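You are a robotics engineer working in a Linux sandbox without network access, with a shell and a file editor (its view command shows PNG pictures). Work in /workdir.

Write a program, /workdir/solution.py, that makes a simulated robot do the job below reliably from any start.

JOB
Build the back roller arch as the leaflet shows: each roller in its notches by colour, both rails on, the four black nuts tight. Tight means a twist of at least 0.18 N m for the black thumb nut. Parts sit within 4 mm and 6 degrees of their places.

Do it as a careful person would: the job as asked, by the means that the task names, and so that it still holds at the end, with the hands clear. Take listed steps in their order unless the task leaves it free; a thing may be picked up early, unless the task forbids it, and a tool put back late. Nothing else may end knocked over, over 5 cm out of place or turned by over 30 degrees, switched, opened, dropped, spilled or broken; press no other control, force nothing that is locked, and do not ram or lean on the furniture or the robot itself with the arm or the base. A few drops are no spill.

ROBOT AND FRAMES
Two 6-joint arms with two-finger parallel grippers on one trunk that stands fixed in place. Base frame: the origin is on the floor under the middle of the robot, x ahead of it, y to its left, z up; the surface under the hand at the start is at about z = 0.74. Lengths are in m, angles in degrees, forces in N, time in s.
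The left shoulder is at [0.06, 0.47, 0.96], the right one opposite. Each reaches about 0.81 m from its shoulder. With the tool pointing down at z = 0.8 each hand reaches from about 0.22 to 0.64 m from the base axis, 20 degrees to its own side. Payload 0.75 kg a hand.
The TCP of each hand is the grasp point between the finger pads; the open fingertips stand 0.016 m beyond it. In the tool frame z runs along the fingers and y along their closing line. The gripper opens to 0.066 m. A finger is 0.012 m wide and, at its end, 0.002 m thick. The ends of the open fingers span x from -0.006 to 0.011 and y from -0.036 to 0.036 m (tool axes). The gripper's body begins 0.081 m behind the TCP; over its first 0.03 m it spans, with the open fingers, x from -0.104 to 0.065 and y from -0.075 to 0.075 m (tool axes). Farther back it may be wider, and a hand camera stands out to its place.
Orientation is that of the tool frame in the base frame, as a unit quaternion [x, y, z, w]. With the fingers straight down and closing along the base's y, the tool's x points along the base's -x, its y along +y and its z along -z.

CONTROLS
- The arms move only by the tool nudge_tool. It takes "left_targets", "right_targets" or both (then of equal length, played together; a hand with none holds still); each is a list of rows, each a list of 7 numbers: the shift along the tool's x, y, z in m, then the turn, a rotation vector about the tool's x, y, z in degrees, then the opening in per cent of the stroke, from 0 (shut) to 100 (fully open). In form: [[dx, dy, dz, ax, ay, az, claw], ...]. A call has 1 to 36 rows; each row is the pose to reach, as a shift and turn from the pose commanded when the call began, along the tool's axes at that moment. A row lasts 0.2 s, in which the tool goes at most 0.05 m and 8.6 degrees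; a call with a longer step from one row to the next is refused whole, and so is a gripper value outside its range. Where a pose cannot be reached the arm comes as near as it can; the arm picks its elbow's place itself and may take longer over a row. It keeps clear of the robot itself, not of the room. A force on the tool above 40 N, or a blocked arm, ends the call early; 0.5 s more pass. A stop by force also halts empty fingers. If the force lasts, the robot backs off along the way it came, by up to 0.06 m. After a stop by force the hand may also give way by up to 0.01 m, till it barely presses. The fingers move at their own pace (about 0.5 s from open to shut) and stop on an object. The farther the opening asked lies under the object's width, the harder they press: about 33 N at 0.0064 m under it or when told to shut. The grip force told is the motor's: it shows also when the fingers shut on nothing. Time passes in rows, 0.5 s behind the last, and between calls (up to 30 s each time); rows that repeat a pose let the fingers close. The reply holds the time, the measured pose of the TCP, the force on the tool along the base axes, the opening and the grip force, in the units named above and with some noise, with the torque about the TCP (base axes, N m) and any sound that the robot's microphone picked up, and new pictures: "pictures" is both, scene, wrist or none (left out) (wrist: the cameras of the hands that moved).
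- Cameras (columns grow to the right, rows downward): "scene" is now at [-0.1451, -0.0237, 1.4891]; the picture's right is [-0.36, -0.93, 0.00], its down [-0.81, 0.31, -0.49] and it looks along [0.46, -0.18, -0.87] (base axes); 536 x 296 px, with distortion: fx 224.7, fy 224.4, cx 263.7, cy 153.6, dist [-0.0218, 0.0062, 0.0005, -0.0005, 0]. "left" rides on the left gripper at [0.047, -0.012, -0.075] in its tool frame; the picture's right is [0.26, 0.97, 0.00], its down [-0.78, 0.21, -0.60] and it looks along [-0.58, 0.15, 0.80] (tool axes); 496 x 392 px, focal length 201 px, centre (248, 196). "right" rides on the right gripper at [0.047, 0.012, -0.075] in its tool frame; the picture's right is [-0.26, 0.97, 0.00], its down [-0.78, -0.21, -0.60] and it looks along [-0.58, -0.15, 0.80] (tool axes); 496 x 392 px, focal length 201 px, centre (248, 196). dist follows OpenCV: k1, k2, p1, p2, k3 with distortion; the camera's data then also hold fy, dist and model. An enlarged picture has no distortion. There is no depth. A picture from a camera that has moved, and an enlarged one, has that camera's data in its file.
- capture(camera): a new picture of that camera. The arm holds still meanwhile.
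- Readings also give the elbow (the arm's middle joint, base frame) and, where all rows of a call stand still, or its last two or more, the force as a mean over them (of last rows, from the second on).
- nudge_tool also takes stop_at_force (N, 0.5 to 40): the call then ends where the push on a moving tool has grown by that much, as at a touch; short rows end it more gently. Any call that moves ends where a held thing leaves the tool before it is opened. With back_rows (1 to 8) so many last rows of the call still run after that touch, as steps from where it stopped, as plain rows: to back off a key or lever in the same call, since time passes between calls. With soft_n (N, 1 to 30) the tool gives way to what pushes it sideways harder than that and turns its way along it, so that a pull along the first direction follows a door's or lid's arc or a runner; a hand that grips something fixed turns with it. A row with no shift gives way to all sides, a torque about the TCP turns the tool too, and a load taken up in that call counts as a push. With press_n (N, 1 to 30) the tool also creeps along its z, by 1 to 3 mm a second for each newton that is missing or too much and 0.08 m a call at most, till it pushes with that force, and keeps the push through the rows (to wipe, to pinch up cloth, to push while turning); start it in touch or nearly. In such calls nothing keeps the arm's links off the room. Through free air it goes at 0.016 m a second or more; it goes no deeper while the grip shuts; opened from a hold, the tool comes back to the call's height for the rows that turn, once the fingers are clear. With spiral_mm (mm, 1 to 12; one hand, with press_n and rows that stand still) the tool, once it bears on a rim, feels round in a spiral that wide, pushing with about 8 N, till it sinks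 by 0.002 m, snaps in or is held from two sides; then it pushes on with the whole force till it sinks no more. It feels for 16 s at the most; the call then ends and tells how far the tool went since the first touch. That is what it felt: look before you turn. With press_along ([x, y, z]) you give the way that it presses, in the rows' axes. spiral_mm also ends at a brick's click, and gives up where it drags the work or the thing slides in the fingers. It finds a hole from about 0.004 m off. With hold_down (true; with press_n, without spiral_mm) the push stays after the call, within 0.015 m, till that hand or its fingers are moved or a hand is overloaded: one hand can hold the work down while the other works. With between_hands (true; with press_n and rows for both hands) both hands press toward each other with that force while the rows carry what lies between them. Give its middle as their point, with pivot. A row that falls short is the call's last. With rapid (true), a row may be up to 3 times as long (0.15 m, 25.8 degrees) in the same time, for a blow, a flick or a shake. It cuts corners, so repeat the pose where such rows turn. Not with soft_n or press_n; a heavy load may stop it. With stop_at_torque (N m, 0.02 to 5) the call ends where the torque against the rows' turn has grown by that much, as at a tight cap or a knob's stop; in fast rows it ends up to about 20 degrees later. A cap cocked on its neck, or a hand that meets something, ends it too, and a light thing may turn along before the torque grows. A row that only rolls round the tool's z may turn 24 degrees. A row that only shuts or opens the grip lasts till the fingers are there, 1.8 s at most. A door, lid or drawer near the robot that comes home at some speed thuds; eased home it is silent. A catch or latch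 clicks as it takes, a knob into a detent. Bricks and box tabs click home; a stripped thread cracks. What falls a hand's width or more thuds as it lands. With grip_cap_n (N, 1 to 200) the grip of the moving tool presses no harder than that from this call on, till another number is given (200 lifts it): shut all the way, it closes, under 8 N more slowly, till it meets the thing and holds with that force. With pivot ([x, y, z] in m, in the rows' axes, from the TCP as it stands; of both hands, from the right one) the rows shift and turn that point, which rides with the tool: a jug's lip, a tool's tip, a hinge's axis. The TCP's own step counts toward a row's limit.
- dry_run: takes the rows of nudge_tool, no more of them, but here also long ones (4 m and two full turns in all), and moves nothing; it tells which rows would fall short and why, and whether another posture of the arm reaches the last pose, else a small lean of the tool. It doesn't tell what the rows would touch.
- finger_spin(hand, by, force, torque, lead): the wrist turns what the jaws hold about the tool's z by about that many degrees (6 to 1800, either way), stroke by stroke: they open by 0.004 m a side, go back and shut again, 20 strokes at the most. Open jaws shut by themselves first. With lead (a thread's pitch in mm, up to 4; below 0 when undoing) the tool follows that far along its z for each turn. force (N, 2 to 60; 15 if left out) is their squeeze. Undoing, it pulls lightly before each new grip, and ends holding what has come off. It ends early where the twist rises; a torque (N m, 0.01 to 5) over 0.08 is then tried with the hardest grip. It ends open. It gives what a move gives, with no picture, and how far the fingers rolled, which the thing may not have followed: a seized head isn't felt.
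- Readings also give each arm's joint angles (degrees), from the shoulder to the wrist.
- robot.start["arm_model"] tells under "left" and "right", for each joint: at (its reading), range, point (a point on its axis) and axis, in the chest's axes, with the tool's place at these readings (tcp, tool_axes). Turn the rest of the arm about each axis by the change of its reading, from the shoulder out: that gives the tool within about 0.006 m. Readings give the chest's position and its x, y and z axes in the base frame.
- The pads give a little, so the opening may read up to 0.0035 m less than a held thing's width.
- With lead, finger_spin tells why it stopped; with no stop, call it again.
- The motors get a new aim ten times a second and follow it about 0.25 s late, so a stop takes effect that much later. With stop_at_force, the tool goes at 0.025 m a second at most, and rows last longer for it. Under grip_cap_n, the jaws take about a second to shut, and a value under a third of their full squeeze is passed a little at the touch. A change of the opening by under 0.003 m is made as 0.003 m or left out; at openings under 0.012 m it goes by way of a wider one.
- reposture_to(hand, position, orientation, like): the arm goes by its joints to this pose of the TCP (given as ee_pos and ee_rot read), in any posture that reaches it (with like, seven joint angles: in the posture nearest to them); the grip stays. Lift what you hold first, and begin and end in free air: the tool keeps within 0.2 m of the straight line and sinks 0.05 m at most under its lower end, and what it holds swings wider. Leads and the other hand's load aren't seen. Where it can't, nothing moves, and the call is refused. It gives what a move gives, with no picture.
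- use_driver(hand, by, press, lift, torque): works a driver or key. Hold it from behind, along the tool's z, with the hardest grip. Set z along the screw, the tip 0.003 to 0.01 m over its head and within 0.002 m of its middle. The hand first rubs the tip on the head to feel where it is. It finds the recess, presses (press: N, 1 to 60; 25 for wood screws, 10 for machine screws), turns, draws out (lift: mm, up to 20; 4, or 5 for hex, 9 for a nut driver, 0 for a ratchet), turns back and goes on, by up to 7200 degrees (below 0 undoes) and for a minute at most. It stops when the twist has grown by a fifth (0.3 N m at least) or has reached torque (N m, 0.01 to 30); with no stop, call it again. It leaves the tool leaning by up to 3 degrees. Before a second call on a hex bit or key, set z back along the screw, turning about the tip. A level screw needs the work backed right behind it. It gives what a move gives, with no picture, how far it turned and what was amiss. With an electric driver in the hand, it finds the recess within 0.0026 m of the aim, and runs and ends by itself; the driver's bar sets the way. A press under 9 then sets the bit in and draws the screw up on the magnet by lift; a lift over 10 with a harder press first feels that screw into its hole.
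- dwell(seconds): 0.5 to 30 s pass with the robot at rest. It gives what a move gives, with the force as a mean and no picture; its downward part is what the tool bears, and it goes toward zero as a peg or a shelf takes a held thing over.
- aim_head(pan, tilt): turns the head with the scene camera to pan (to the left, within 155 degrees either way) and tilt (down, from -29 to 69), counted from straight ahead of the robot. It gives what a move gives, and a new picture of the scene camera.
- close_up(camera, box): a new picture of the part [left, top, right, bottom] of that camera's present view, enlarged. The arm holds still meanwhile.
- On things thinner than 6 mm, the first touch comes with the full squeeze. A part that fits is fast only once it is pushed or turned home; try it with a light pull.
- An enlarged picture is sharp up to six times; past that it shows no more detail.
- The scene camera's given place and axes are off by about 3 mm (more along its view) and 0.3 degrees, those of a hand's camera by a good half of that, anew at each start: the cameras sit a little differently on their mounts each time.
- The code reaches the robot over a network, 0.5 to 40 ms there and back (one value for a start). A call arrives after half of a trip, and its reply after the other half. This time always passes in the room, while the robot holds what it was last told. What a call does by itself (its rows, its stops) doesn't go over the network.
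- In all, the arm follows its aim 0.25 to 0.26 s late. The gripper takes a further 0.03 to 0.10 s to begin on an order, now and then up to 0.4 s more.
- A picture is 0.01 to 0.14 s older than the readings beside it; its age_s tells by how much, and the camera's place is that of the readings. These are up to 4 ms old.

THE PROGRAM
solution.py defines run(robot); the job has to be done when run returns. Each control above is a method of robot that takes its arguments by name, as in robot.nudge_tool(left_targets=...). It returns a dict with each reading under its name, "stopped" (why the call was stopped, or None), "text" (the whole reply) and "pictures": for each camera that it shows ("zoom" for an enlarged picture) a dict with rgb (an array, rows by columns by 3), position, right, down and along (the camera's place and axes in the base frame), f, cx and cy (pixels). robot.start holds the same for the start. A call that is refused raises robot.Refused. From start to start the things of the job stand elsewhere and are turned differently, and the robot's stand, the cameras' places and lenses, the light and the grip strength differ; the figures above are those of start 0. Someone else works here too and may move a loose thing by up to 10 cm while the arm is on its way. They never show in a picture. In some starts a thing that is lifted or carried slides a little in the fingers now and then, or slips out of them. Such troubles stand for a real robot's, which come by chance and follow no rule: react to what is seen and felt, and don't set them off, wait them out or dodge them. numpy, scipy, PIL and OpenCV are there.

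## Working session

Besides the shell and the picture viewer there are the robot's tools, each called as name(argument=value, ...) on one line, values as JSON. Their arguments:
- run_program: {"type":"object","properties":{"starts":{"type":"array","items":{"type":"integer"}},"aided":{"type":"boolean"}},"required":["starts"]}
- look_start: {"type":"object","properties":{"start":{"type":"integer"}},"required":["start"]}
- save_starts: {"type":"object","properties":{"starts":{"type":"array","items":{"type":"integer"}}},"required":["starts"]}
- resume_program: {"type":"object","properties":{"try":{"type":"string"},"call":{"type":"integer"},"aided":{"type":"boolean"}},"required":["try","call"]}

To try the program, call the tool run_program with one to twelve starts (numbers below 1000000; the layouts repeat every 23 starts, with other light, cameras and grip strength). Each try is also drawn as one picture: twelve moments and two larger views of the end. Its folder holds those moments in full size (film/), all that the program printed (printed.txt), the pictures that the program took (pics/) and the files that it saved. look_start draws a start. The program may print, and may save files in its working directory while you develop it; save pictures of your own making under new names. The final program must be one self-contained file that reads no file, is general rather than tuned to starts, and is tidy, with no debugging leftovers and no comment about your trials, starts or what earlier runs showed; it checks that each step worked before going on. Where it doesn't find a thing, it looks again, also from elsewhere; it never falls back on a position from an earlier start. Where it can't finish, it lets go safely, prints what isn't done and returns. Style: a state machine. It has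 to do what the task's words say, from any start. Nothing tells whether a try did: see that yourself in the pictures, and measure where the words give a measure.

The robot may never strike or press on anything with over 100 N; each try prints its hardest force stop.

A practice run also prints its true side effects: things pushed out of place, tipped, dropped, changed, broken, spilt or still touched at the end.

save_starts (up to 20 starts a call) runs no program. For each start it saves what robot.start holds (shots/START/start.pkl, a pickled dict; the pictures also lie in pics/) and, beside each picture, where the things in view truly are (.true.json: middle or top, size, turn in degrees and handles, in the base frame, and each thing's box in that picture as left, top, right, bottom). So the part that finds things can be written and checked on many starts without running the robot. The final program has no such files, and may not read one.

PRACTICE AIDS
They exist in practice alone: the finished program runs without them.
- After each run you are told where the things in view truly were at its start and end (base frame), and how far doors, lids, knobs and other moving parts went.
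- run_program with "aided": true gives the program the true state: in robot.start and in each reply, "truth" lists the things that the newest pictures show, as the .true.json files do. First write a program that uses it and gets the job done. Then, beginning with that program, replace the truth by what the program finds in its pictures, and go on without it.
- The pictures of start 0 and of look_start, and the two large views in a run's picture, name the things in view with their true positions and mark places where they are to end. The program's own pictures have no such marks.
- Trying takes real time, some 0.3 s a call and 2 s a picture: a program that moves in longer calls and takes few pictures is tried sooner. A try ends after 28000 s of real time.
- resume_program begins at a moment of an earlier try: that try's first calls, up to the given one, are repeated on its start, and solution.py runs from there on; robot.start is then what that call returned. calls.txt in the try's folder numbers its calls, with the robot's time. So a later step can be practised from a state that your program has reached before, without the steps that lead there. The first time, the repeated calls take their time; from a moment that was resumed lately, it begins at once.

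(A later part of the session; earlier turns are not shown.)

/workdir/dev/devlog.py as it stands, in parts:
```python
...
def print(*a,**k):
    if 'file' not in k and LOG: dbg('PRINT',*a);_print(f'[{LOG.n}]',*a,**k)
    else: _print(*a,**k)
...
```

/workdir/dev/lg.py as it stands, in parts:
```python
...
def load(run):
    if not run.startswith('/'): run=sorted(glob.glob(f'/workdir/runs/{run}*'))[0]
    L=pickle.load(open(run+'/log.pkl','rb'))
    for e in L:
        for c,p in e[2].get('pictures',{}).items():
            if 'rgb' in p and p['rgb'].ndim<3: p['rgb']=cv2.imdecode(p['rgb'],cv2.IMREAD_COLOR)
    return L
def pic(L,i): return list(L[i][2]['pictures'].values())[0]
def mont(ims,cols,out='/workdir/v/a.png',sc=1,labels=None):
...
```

```bash
cd /workdir/runs; grep -v follow_held 017_start1/dbg.txt | grep -v sight | cut -c1-190 | sed -n 14,140p
```

```text
[91 t168] RollerFit.plan left teal roller left 15.00 -15.00 -10.00
[102 t193] Skill.pick teal roller left 42.30 [356.03 -12.33 770.25]
[117 t218] SEATED left teal roller [0.8  0.75] [ 0.3  0.3  1.   0.2 -0.  -0.3]
[117 t218] RollerFit.plan right beige roller right 10.00 15.00 0.00
[126 t242] Skill.pick beige roller right 42.80 [ 357.72 -123.83  770.08]
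[127 t244] PRINT    !! stopped 127 stopped in row 9 (right hand): the held thing left the tool; the commanded pose is now the measured one
[127 t244] PRINT Trouble: stopped in row 9 (right hand): the held thing left the tool; the commanded pose is now the measured one
[133 t253] Bench.look_from_head missing []
[133 t253] RollerFit.plan right beige roller right 10.00 15.00 0.00
[145 t277] Skill.pick beige roller right 42.80 [ 294.63 -129.04  765.77]
[161 t304] SEATED right beige roller [0.79 0.79] [0.3 0.8 3.2 2.5 0.  0.3]
[161 t304] RollerFit.plan left beige roller left 20.00 -15.00 0.00
[173 t332] Skill.pick beige roller left 43.10 [357.34 -68.68 770.51]
[186 t354] SEATED left beige roller [0.78 0.86] [ 0.2  2.3  2.8  1.4 -0.  -0.1]
[191 t363] Bench.look_from_head missing []
[191 t363] RailFit.plan far rail right 30.80
[204 t388] Skill.pick rail right 15.10 [ 489.82 -357.26  739.42]
[250 t447] PRINT Trouble: the rail does not lie on its wall
[257 t466] Bench.look_from_head missing []
[257 t466] RailFit.plan near rail left 20.80
[272 t493] Skill.pick rail left 15.10 [508.5  114.66 739.59]
[312 t545] SEATED near rail [0.79 0.74] [-0.3  0.6  0.  -0.1 -0.   0. ]
[319 t562] Bench.look_from_head missing []
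[319 t562] NutFit.plan far left nut left 25.00 5.80 90.00
[333 t588] Skill.pick nut left 24.90 [625.47 166.99 739.21]
[393 t675] stroke left 25.00 5.79 90.00
[397 t682] NutFit.regrip [0.86 0.74] [ 0.29 -0.04  4.56] off [-0.3  0.1  0.2  0.1  0.1 -0.3] 24.60 frame [ 500.2 -100.3   90.1]
[405 t702] NutFit.regrip [0.74 0.77] [0.32 0.1  4.45] off [ 0.2  0.4  0.  -0.1  0.2 -0.1] 24.60 frame [ 499.  -100.    90.6]
[411 t718] NutFit.regrip [0.77 0.79] [0.26 0.02 4.48] off [ 0.9  0.1  2.  -0.2 -0.   0.2] 24.60 frame [ 498.9 -100.1   90.7]
[420 t740] NutFit.regrip [0.79 0.8 ] [0.3  0.04 4.35] off [-0.4 -0.3  0.4  0.1 -0.2 -0.4] 24.40 frame [498.6 -99.9  90.9]
[427 t757] NutFit.regrip [0.8  0.81] [0.33 0.03 4.02] off [-0.1 -0.4  0.8  0.2 -0.2  0. ] 24.40 frame [497.6 -99.8  91.2]
[435 t774] NutFit.regrip [0.81 0.79] [0.29 0.03 3.88] off [ 0.1  0.2  0.   0.1 -0.2 -0.3] 24.40 frame [496.5 -99.6  91.4]
[442 t792] NutFit.regrip [0.79 0.82] [0.28 0.   3.68] off [ 0.4 -0.3  0.5  0.2 -0.   0.2] 24.10 frame [496.5 -99.7  91.6]
[448 t807] NutFit.regrip [0.82 0.81] [0.33 0.   3.49] off [ 0.2 -0.3  1.6 -0.1  0.1  0.1] 24.10 frame [496.  -99.6  91.8]
[455 t823] NutFit.regrip [0.81 0.81] [0.31 0.04 3.2 ] off [ 1.  -0.1  2.1 -0.   0.1 -0.1] 24.40 frame [495.1 -99.5  92.1]
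[462 t840] NutFit.regrip [0.81 0.81] [0.33 0.03 2.87] off [ 0.1  0.1  0.5  0.2 -0.  -0.2] 24.40 frame [494.  -99.2  92.4]
[468 t857] NutFit.regrip [0.81 0.81] [ 0.33 -0.    2.77] off [-0.1  0.4  0.4 -0.   0.1 -0.1] 24.40 frame [493.4 -99.1  92.6]
[475 t874] NutFit.regrip [0.81 0.82] [ 0.31 -0.    2.6 ] off [ 0.3 -0.1 -1.4 -0.1  0.1  0.1] 24.10 frame [492.9 -98.7  92.7]
[481 t891] NutFit.regrip [0.82 0.81] [ 0.3  -0.02  2.25] off [-0.6 -0.1 -0.9  0.   0.1 -0. ] 24.40 frame [492.9 -98.7  92.8]
[487 t906] NutFit.regrip [0.81 0.81] [ 0.28 -0.01  1.95] off [ 0.9 -0.1  0.5  0.1  0.1  0.1] 24.40 frame [493.1 -98.7  92.9]
[494 t925] NutFit.regrip [0.81 0.8 ] [ 0.24 -0.03  1.87] off [-0.3 -0.1  0.3  0.  -0.1 -0. ] 24.40 frame [493.3 -98.7  92.9]
[500 t940] NutFit.regrip [0.8 0.8] [0.27 0.01 1.52] off [-0.6 -0.2  0.3 -0.1  0.1  0.1] 24.40 frame [492.8 -98.5  93. ]
[506 t957] NutFit.regrip [0.8  0.78] [ 0.29 -0.01  1.24] off [-0.4  0.   0.3 -0.   0.1 -0. ] 24.40 frame [492.5 -98.5  93.1]
[514 t976] NutFit.regrip [0.78 0.82] [ 0.29 -0.01  0.85] off [-0.9 -0.5 -0.7  0.2  0.1  0. ] 24.10 frame [492.4 -98.4  93.2]
[520 t994] NutFit.regrip [0.82 0.81] [ 0.3  -0.03  0.71] off [ 0.3  0.4  0.2  0.   0.1 -0.1] 24.10 frame [492.  -98.5  93.2]
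[527 t1013] NutFit.regrip [0.81 0.79] [ 0.22 -0.01  0.32] off [-0.4  0.4 -0.3  0.   0.2 -0.3] 24.10 frame [491.8 -98.3  93.3]
[534 t1030] NutFit.regrip [0.79 0.79] [ 0.28 -0.04  0.17] off [-0.4 -0.2 -0.3  0.2 -0.  -0.1] 24.40 frame [491.9 -98.3  93.3]
[544 t1052] NutFit.regrip [0.79 0.79] [ 0.25 -0.08 -0.11] off [-2.  -0.1  0.7  0.3 -0.3 -0.1] 24.40 frame [493.  -99.2  93. ]
[551 t1068] NutFit.regrip [0.79 0.8 ] [ 0.24 -0.05 -0.26] off [-0.4  0.3 -0.7  0.  -0.1 -0.4] 24.40 frame [493.6 -99.   92.8]
[561 t1091] NutFit.regrip [0.8  0.83] [ 0.18 -0.07 -0.28] off [-0.7  0.8  0.2 -0.1  0.1 -0.5] 24.10 frame [494.3 -99.6  92.5]
[562 t1092] PRINT    !! stopped 562 stopped in row 3 (left hand): the torque grew by the amount asked; the commanded pose is now the measured one
[562 t1092] resists [ 0.18 -0.07 -0.28]
[571 t1104] NutFit.regrip [0.83 0.8 ] [ 0.26 -0.02 -0.35] off [-1.8  0.1  0.1  0.1 -0.3 -0.3] 24.10 frame [494.2 -98.8  92.6]
[577 t1112] tighten [ 7 11 16 16 23 38]
[579 t1114] SEATED far left nut [0.83 0.8 ] [ 0.3 -0.  -0.3  0.1  0.1  0. ]
[580 t1117] NutFit.plan far right nut right 0.00 82.76 120.00
[598 t1153] Skill.pick nut right 24.10 [ 624.58 -449.2   739.75]
[617 t1191] stroke right 0.00 132.78 220.00
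[624 t1204] NutFit.regrip [0.84 0.77] [0.25 0.02 5.04] off [-0.4 -0.5 -0.6  0.   0.2 -0.1] 24.60 frame [493.2 -99.1  92.5]
[630 t1226] NutFit.regrip [0.77 0.79] [0.16 0.3  4.72] off [ 0.5  0.1  0.3 -0.3 -0.1 -0. ] 24.40 frame [492.3 -99.4  92.4]
[639 t1252] NutFit.regrip [0.79 0.77] [0.13 0.08 4.3 ] off [ 0.3  0.2  1.   0.  -0.1  0.4] 24.60 frame [ 491.4 -100.    92. ]
[646 t1273] NutFit.regrip [0.77 0.79] [0.11 0.06 3.84] off [ 0.4 -0.6  0.8  0.1  0.2 -0.2] 24.60 frame [ 490.5 -100.3   91.7]
[654 t1296] NutFit.regrip [0.79 0.79] [ 0.21 -0.04  3.08] off [-0.3  0.5 -0.5 -0.3 -0.  -0.2] 24.10 frame [ 489.5 -100.5   91.4]
[664 t1323] NutFit.regrip [0.79 0.79] [0.18 0.18 2.78] off [ 0.   0.  -0.2 -0.  -0.   0.1] 24.60 frame [ 488.7 -100.9   91.2]
[673 t1349] NutFit.regrip [0.79 0.8 ] [0.25 0.16 2.48] off [ 0.4 -0.7 -1.4  0.3  0.1 -0.1] 24.60 frame [ 487.8 -101.8   90.8]
[679 t1371] NutFit.regrip [0.8 0.8] [0.32 0.08 1.83] off [-0.9 -0.2  0.5 -0.1 -0.2  0. ] 24.10 frame [ 487.7 -101.9   90.6]
[686 t1393] NutFit.regrip [0.8  0.75] [-0.03 -0.02  0.89] off [-0.4  0.1 -0.6  0.2 -0.2  0.1] 24.60 frame [ 486.7 -101.5   90.3]
[693 t1412] NutFit.regrip [0.75 0.75] [ 0.   -0.09  0.45] off [-0.1  0.5  0.3  0.1 -0.1 -0. ] 24.60 frame [ 486.2 -101.6   90. ]
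[699 t1432] NutFit.regrip [0.75 0.75] [ 0.06 -0.09  0.08] off [-0.4 -0.7  0.2 -0.4  0.1  0. ] 24.60 frame [ 485.4 -101.7   89.6]
[700 t1440] PRINT    !! stopped 700 stopped in row 35 (right hand): the torque grew by the amount asked; the commanded pose is now the measured one
[700 t1440] resists [ 0.06 -0.09 -0.  ]
[709 t1455] NutFit.regrip [0.75 0.83] [ 0.01 -0.05 -0.18] off [ 0.3 -0.3 -0.8  0.2  0.1  0.2] 24.60 frame [ 484.2 -102.2   89.2]
[717 t1466] tighten [25 30 23 18 16 13 28 40]
[719 t1469] SEATED far right nut [0.75 0.83] [ 0.  -0.  -0.2 -0.1  0.  -0. ]
[720 t1471] NutFit.plan near left nut left 0.00 12.37 120.00
[730 t1495] Skill.pick nut left 24.40 [479.17 170.79 739.64]
[747 t1524] PRINT    !! stopped 747 stopped in row 19 (left hand): the torque grew by the amount asked; the commanded pose is now the measured one
[749 t1526] stroke left 0.00 62.28 220.00
[756 t1539] NutFit.regrip [0.82 0.79] [0.1  0.52 4.35] off [ 0.9  0.6 -0.7 -0.2  0.1  0.5] 24.90 frame [ 483.6 -102.1   89.5]
[763 t1561] NutFit.regrip [0.79 0.82] [-0.05 -0.09  3.86] off [ 0.2  0.   0.4  0.1 -0.   0.1] 24.10 frame [ 479.9 -102.    89.7]
[770 t1582] NutFit.regrip [0.82 0.81] [-0.03  0.23  3.12] off [-0.1  0.2  0.2  0.1 -0.3 -0.1] 24.60 frame [ 479.3 -102.3   90. ]
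[777 t1606] NutFit.regrip [0.81 0.79] [-0.   -0.05  2.53] off [ 0.8 -0.4 -0.2  0.   0.1  0.1] 24.60 frame [ 478.5 -102.1   90.3]
[784 t1627] NutFit.regrip [0.79 0.83] [-0.02 -0.02  1.84] off [ 0.6  0.7  1.8 -0.1 -0.1 -0.1] 24.10 frame [ 477.7 -102.4   90.7]
[792 t1649] NutFit.regrip [0.83 0.78] [ 0.01 -0.03  1.23] off [-0.2 -0.8 -1.2  0.2 -0.1  0.3] 24.60 frame [ 476.7 -102.8   91.3]
[799 t1669] NutFit.regrip [0.78 0.76] [-0.   -0.08  0.9 ] off [-0.3  0.2  1.1  0.  -0.1  0.2] 24.60 frame [ 476.4 -102.9   91.5]
[806 t1689] NutFit.regrip [0.76 0.79] [-0.18 -0.07  0.58] off [ 0.9  0.   0.4 -0.1  0.1  0.1] 24.60 frame [ 475.1 -103.1   92. ]
[814 t1710] NutFit.regrip [0.79 0.79] [-0.19 -0.06  0.18] off [ 1.8  0.9  1.2 -0.3  0.2  0.2] 24.40 frame [ 473.3 -103.3   92.5]
[821 t1730] NutFit.regrip [0.79 0.76] [-0.08  0.11 -0.05] off [-0.4 -0.1 -2.1  0.1 -0.1  0.2] 24.40 frame [ 472.2 -103.3   92.9]
[828 t1750] NutFit.regrip [0.76 0.76] [-0.11  0.04 -0.18] off [ 0.3  0.4  0.5 -0.  -0.   0.2] 24.40 frame [ 471.4 -103.2   93. ]
[835 t1770] NutFit.regrip [0.76 0.81] [-0.11  0.08 -0.4 ] off [-0.7 -0.3 -1.   0.2  0.1  0.1] 24.40 frame [ 470.3 -102.8   93.3]
[842 t1790] NutFit.regrip [0.81 0.78] [-0.1   0.14 -0.64] off [ 0.4 -0.1  0.5  0.   0.2  0.1] 24.10 frame [ 469.3 -103.    93.6]
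[850 t1813] NutFit.regrip [0.78 0.78] [ 0.04  0.14 -0.88] off [0.4 0.2 0.6 0.1 0.1 0.4] 24.10 frame [ 468.7 -103.2   93.8]
[851 t1816] PRINT    !! stopped 851 stopped in row 12 (left hand): the torque grew by the amount asked; the commanded pose is now the measured one
[851 t1816] resists [ 0.04  0.14 -0.88]
[858 t1826] NutFit.regrip [0.78 0.77] [-0.09  0.09 -1.13] off [-0.8 -0.1 -1.1  0.2  0.  -0.9] 24.60 frame [ 468.1 -102.6   93.9]
[865 t1836] tighten [10 16 21 18 20 27 39]
[867 t1838] SEATED near left nut [0.78 0.77] [-0.1  0.1 -1.1 -0.  -0.1  0. ]
[868 t1841] NutFit.plan near right nut right 0.00 88.68 120.00
[879 t1865] Skill.pick nut right 24.40 [ 427.91 -443.41  739.86]
[898 t1902] stroke right 0.00 138.69 220.00
[902 t1912] NutFit.regrip [0.78 0.82] [0.21 0.01 5.17] off [-0.1 -0.2  0.2  0.1 -0.2  0.1] 24.90 frame [ 467.7 -102.8   94. ]
[910 t1937] NutFit.regrip [0.82 0.85] [0.18 0.16 4.73] off [-0.1  0.4  0.5 -0.3  0.1 -0. ] 24.10 frame [ 467.  -102.6   93.7]
[917 t1960] NutFit.regrip [0.85 0.85] [0.07 0.13 4.31] off [-0.1  0.  -0.4  0.  -0.2  0.1] 24.60 frame [ 466.3 -102.9   93.4]
[923 t1981] NutFit.regrip [0.85 0.8 ] [0.05 0.14 3.66] off [-0.1 -0.1  0.7 -0.2 -0.  -0.1] 24.60 frame [ 466.  -102.9   93.3]
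[929 t2002] NutFit.regrip [0.8  0.85] [0.13 0.1  3.05] off [ 0.1  0.2  0.2 -0.2 -0.1 -0.2] 24.10 frame [ 465.3 -102.8   93.1]
[937 t2027] NutFit.regrip [0.85 0.86] [0.03 0.16 2.4 ] off [-0.4  0.9  0.7 -0.2 -0.  -0.1] 24.60 frame [ 464.4 -102.8   92.8]
[946 t2054] NutFit.regrip [0.86 0.83] [0.05 0.11 1.79] off [ 0.5 -0.   0.2 -0.1  0.1  0.3] 24.60 frame [ 463.6 -103.1   92.6]
[952 t2073] NutFit.regrip [0.83 0.8 ] [0.1  0.06 1.45] off [-0.4 -0.4  1.3 -0.2  0.   0.2] 24.60 frame [ 463.4 -103.1   92.3]
[960 t2096] NutFit.regrip [0.8  0.79] [0.08 0.14 1.3 ] off [ 0.8  0.2 -1.1 -0.1 -0.   0.1] 24.60 frame [ 462.4 -103.2   92. ]
[966 t2113] NutFit.regrip [0.79 0.81] [ 0.04 -0.02  0.84] off [-0.7  0.  -0.3  0.1 -0.1  0.2] 24.60 frame [ 462.1 -103.1   92. ]
[973 t2132] NutFit.regrip [0.81 0.78] [0.17 0.52 0.44] off [-0.2 -0.4 -1.1  0.1 -0.2  0.1] 24.60 frame [ 461.4 -102.6   91.7]
[980 t2152] NutFit.regrip [0.78 0.8 ] [0.11 0.02 0.13] off [ 0.   0.   0.5  0.1  0.1 -0.2] 24.60 frame [ 461.1 -102.7   91.7]
[987 t2173] NutFit.regrip [0.8  0.81] [ 0.04 -0.04  0.01] off [ 0.7  0.3 -0.3  0.  -0.   0.1] 24.60 frame [ 460.5 -102.6   91.5]
[988 t2177] PRINT    !! stopped 988 stopped in row 15 (right hand): the torque grew by the amount asked; the commanded pose is now the measured one
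[988 t2177] resists [ 0.04 -0.04  0.  ]
[994 t2186] NutFit.regrip [0.81 0.8 ] [-0.03 -0.03 -0.11] off [-0.1  0.4  0.9 -0.3 -0.1 -0.8] 24.60 frame [ 460.1 -102.6   91.4]
[997 t2190] tighten [26 29 31]
[999 t2193] SEATED near right nut [0.81 0.8 ] [-0.  -0.  -0.1 -0.1 -0.   0. ]
[1001 t2201] PRINT The arch is built.
[1001 t2201] PRINT t 2201.40 cpu 136
```

View /workdir/runs/017_start1/film.png

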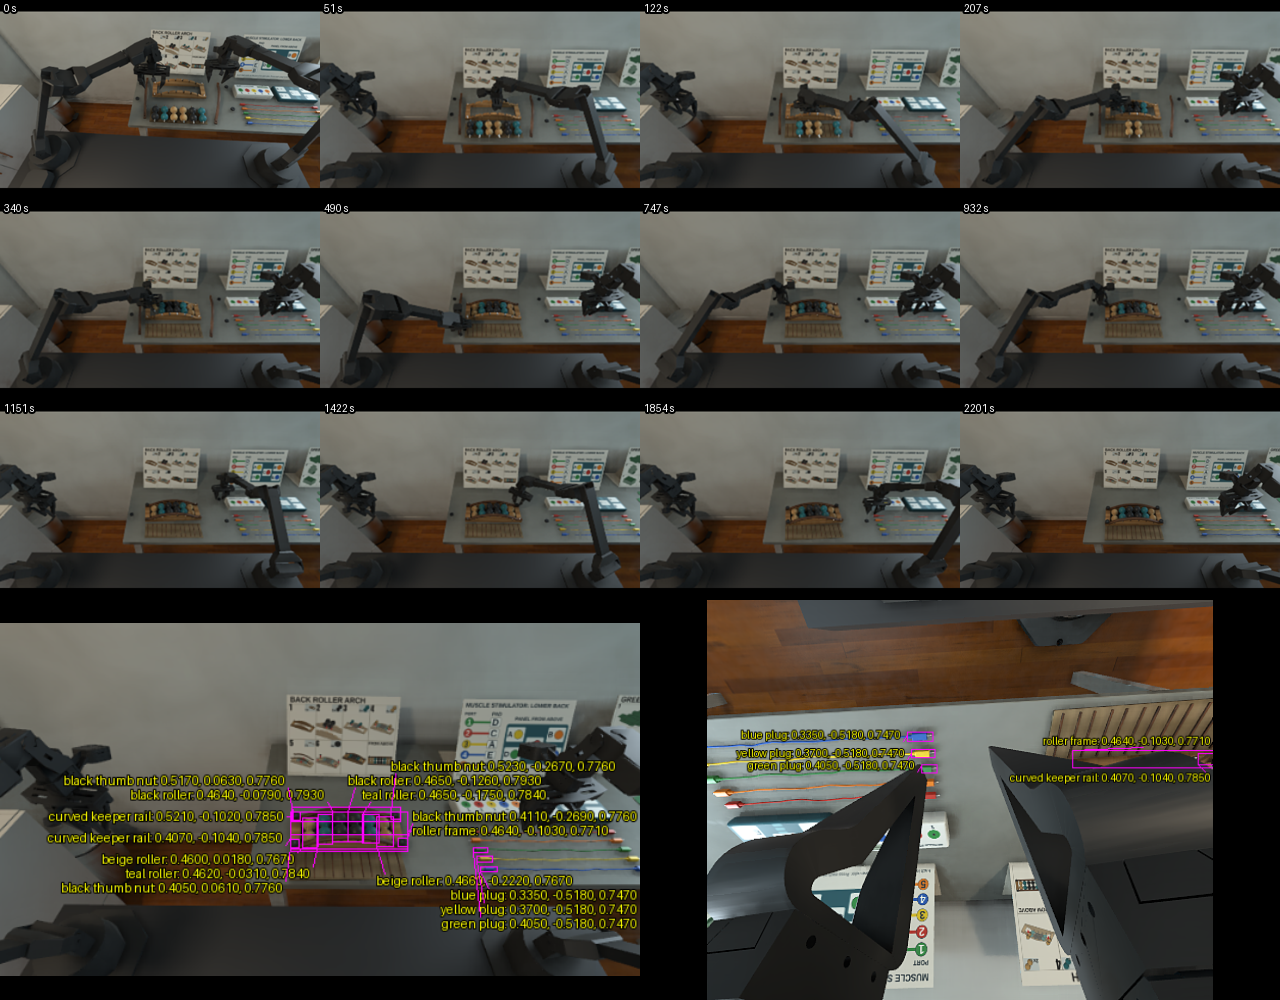

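```bash
cd /workdir/dev; cat > drops.py <<'E'
import sys
from lg import *
ims=[];lab=[]
for run in sys.argv[1:]:
    L=load(run)
    P=[i for i,e in enumerate(L) if e[0] in('capture','close_up')]
    for i,(n,kw,r) in enumerate(L):
        if r.get('stopped') and 'left the tool' in r['stopped']:
            side='left' if 'left_targets' in kw else 'right'
            print(run,i,r['stopped'][:30],len(kw[side+'_targets']),'rows; pos',L[i-1][2].get(side+'_ee_pos'),r[side+'_ee_pos'],'gap',r[side+'_finger_gap'],[l for l in r['text'].split('\n') if 'sound' in l or 'thud' in l])
            b=[p for p in P if p<i][-1];a=[p for p in P if p>i][:3]
            for p in [b]+a: ims.append(pic(L,p)['rgb']);lab.append(f'{run} {p}')
mont([cv2.resize(m,None,fx=496/m.shape[1],fy=496/m.shape[1]) for m in ims],4,labels=lab)
E
python3 drops.py 017_start1 017_start6 017_start9
```

```text
017_start1 127 stopped in row 9 (right hand): 11 rows; pos [0.338, -0.1205, 0.7834] [0.3382, -0.1213, 0.8438] gap 0.0 []
017_start6 68 stopped in row 8 (right hand): 11 rows; pos [0.4158, -0.0882, 0.7827] [0.4148, -0.0865, 0.8427] gap 0.0 []
017_start6 375 stopped in row 5 (left hand):  30 rows; pos None [0.359, 0.2012, 0.8538] gap 0.0 []
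017_start9 121 stopped in row 4 (left hand):  4 rows; pos [0.5704, -0.013, 0.842] [0.557, -0.0041, 0.806] gap 0.0 []
```

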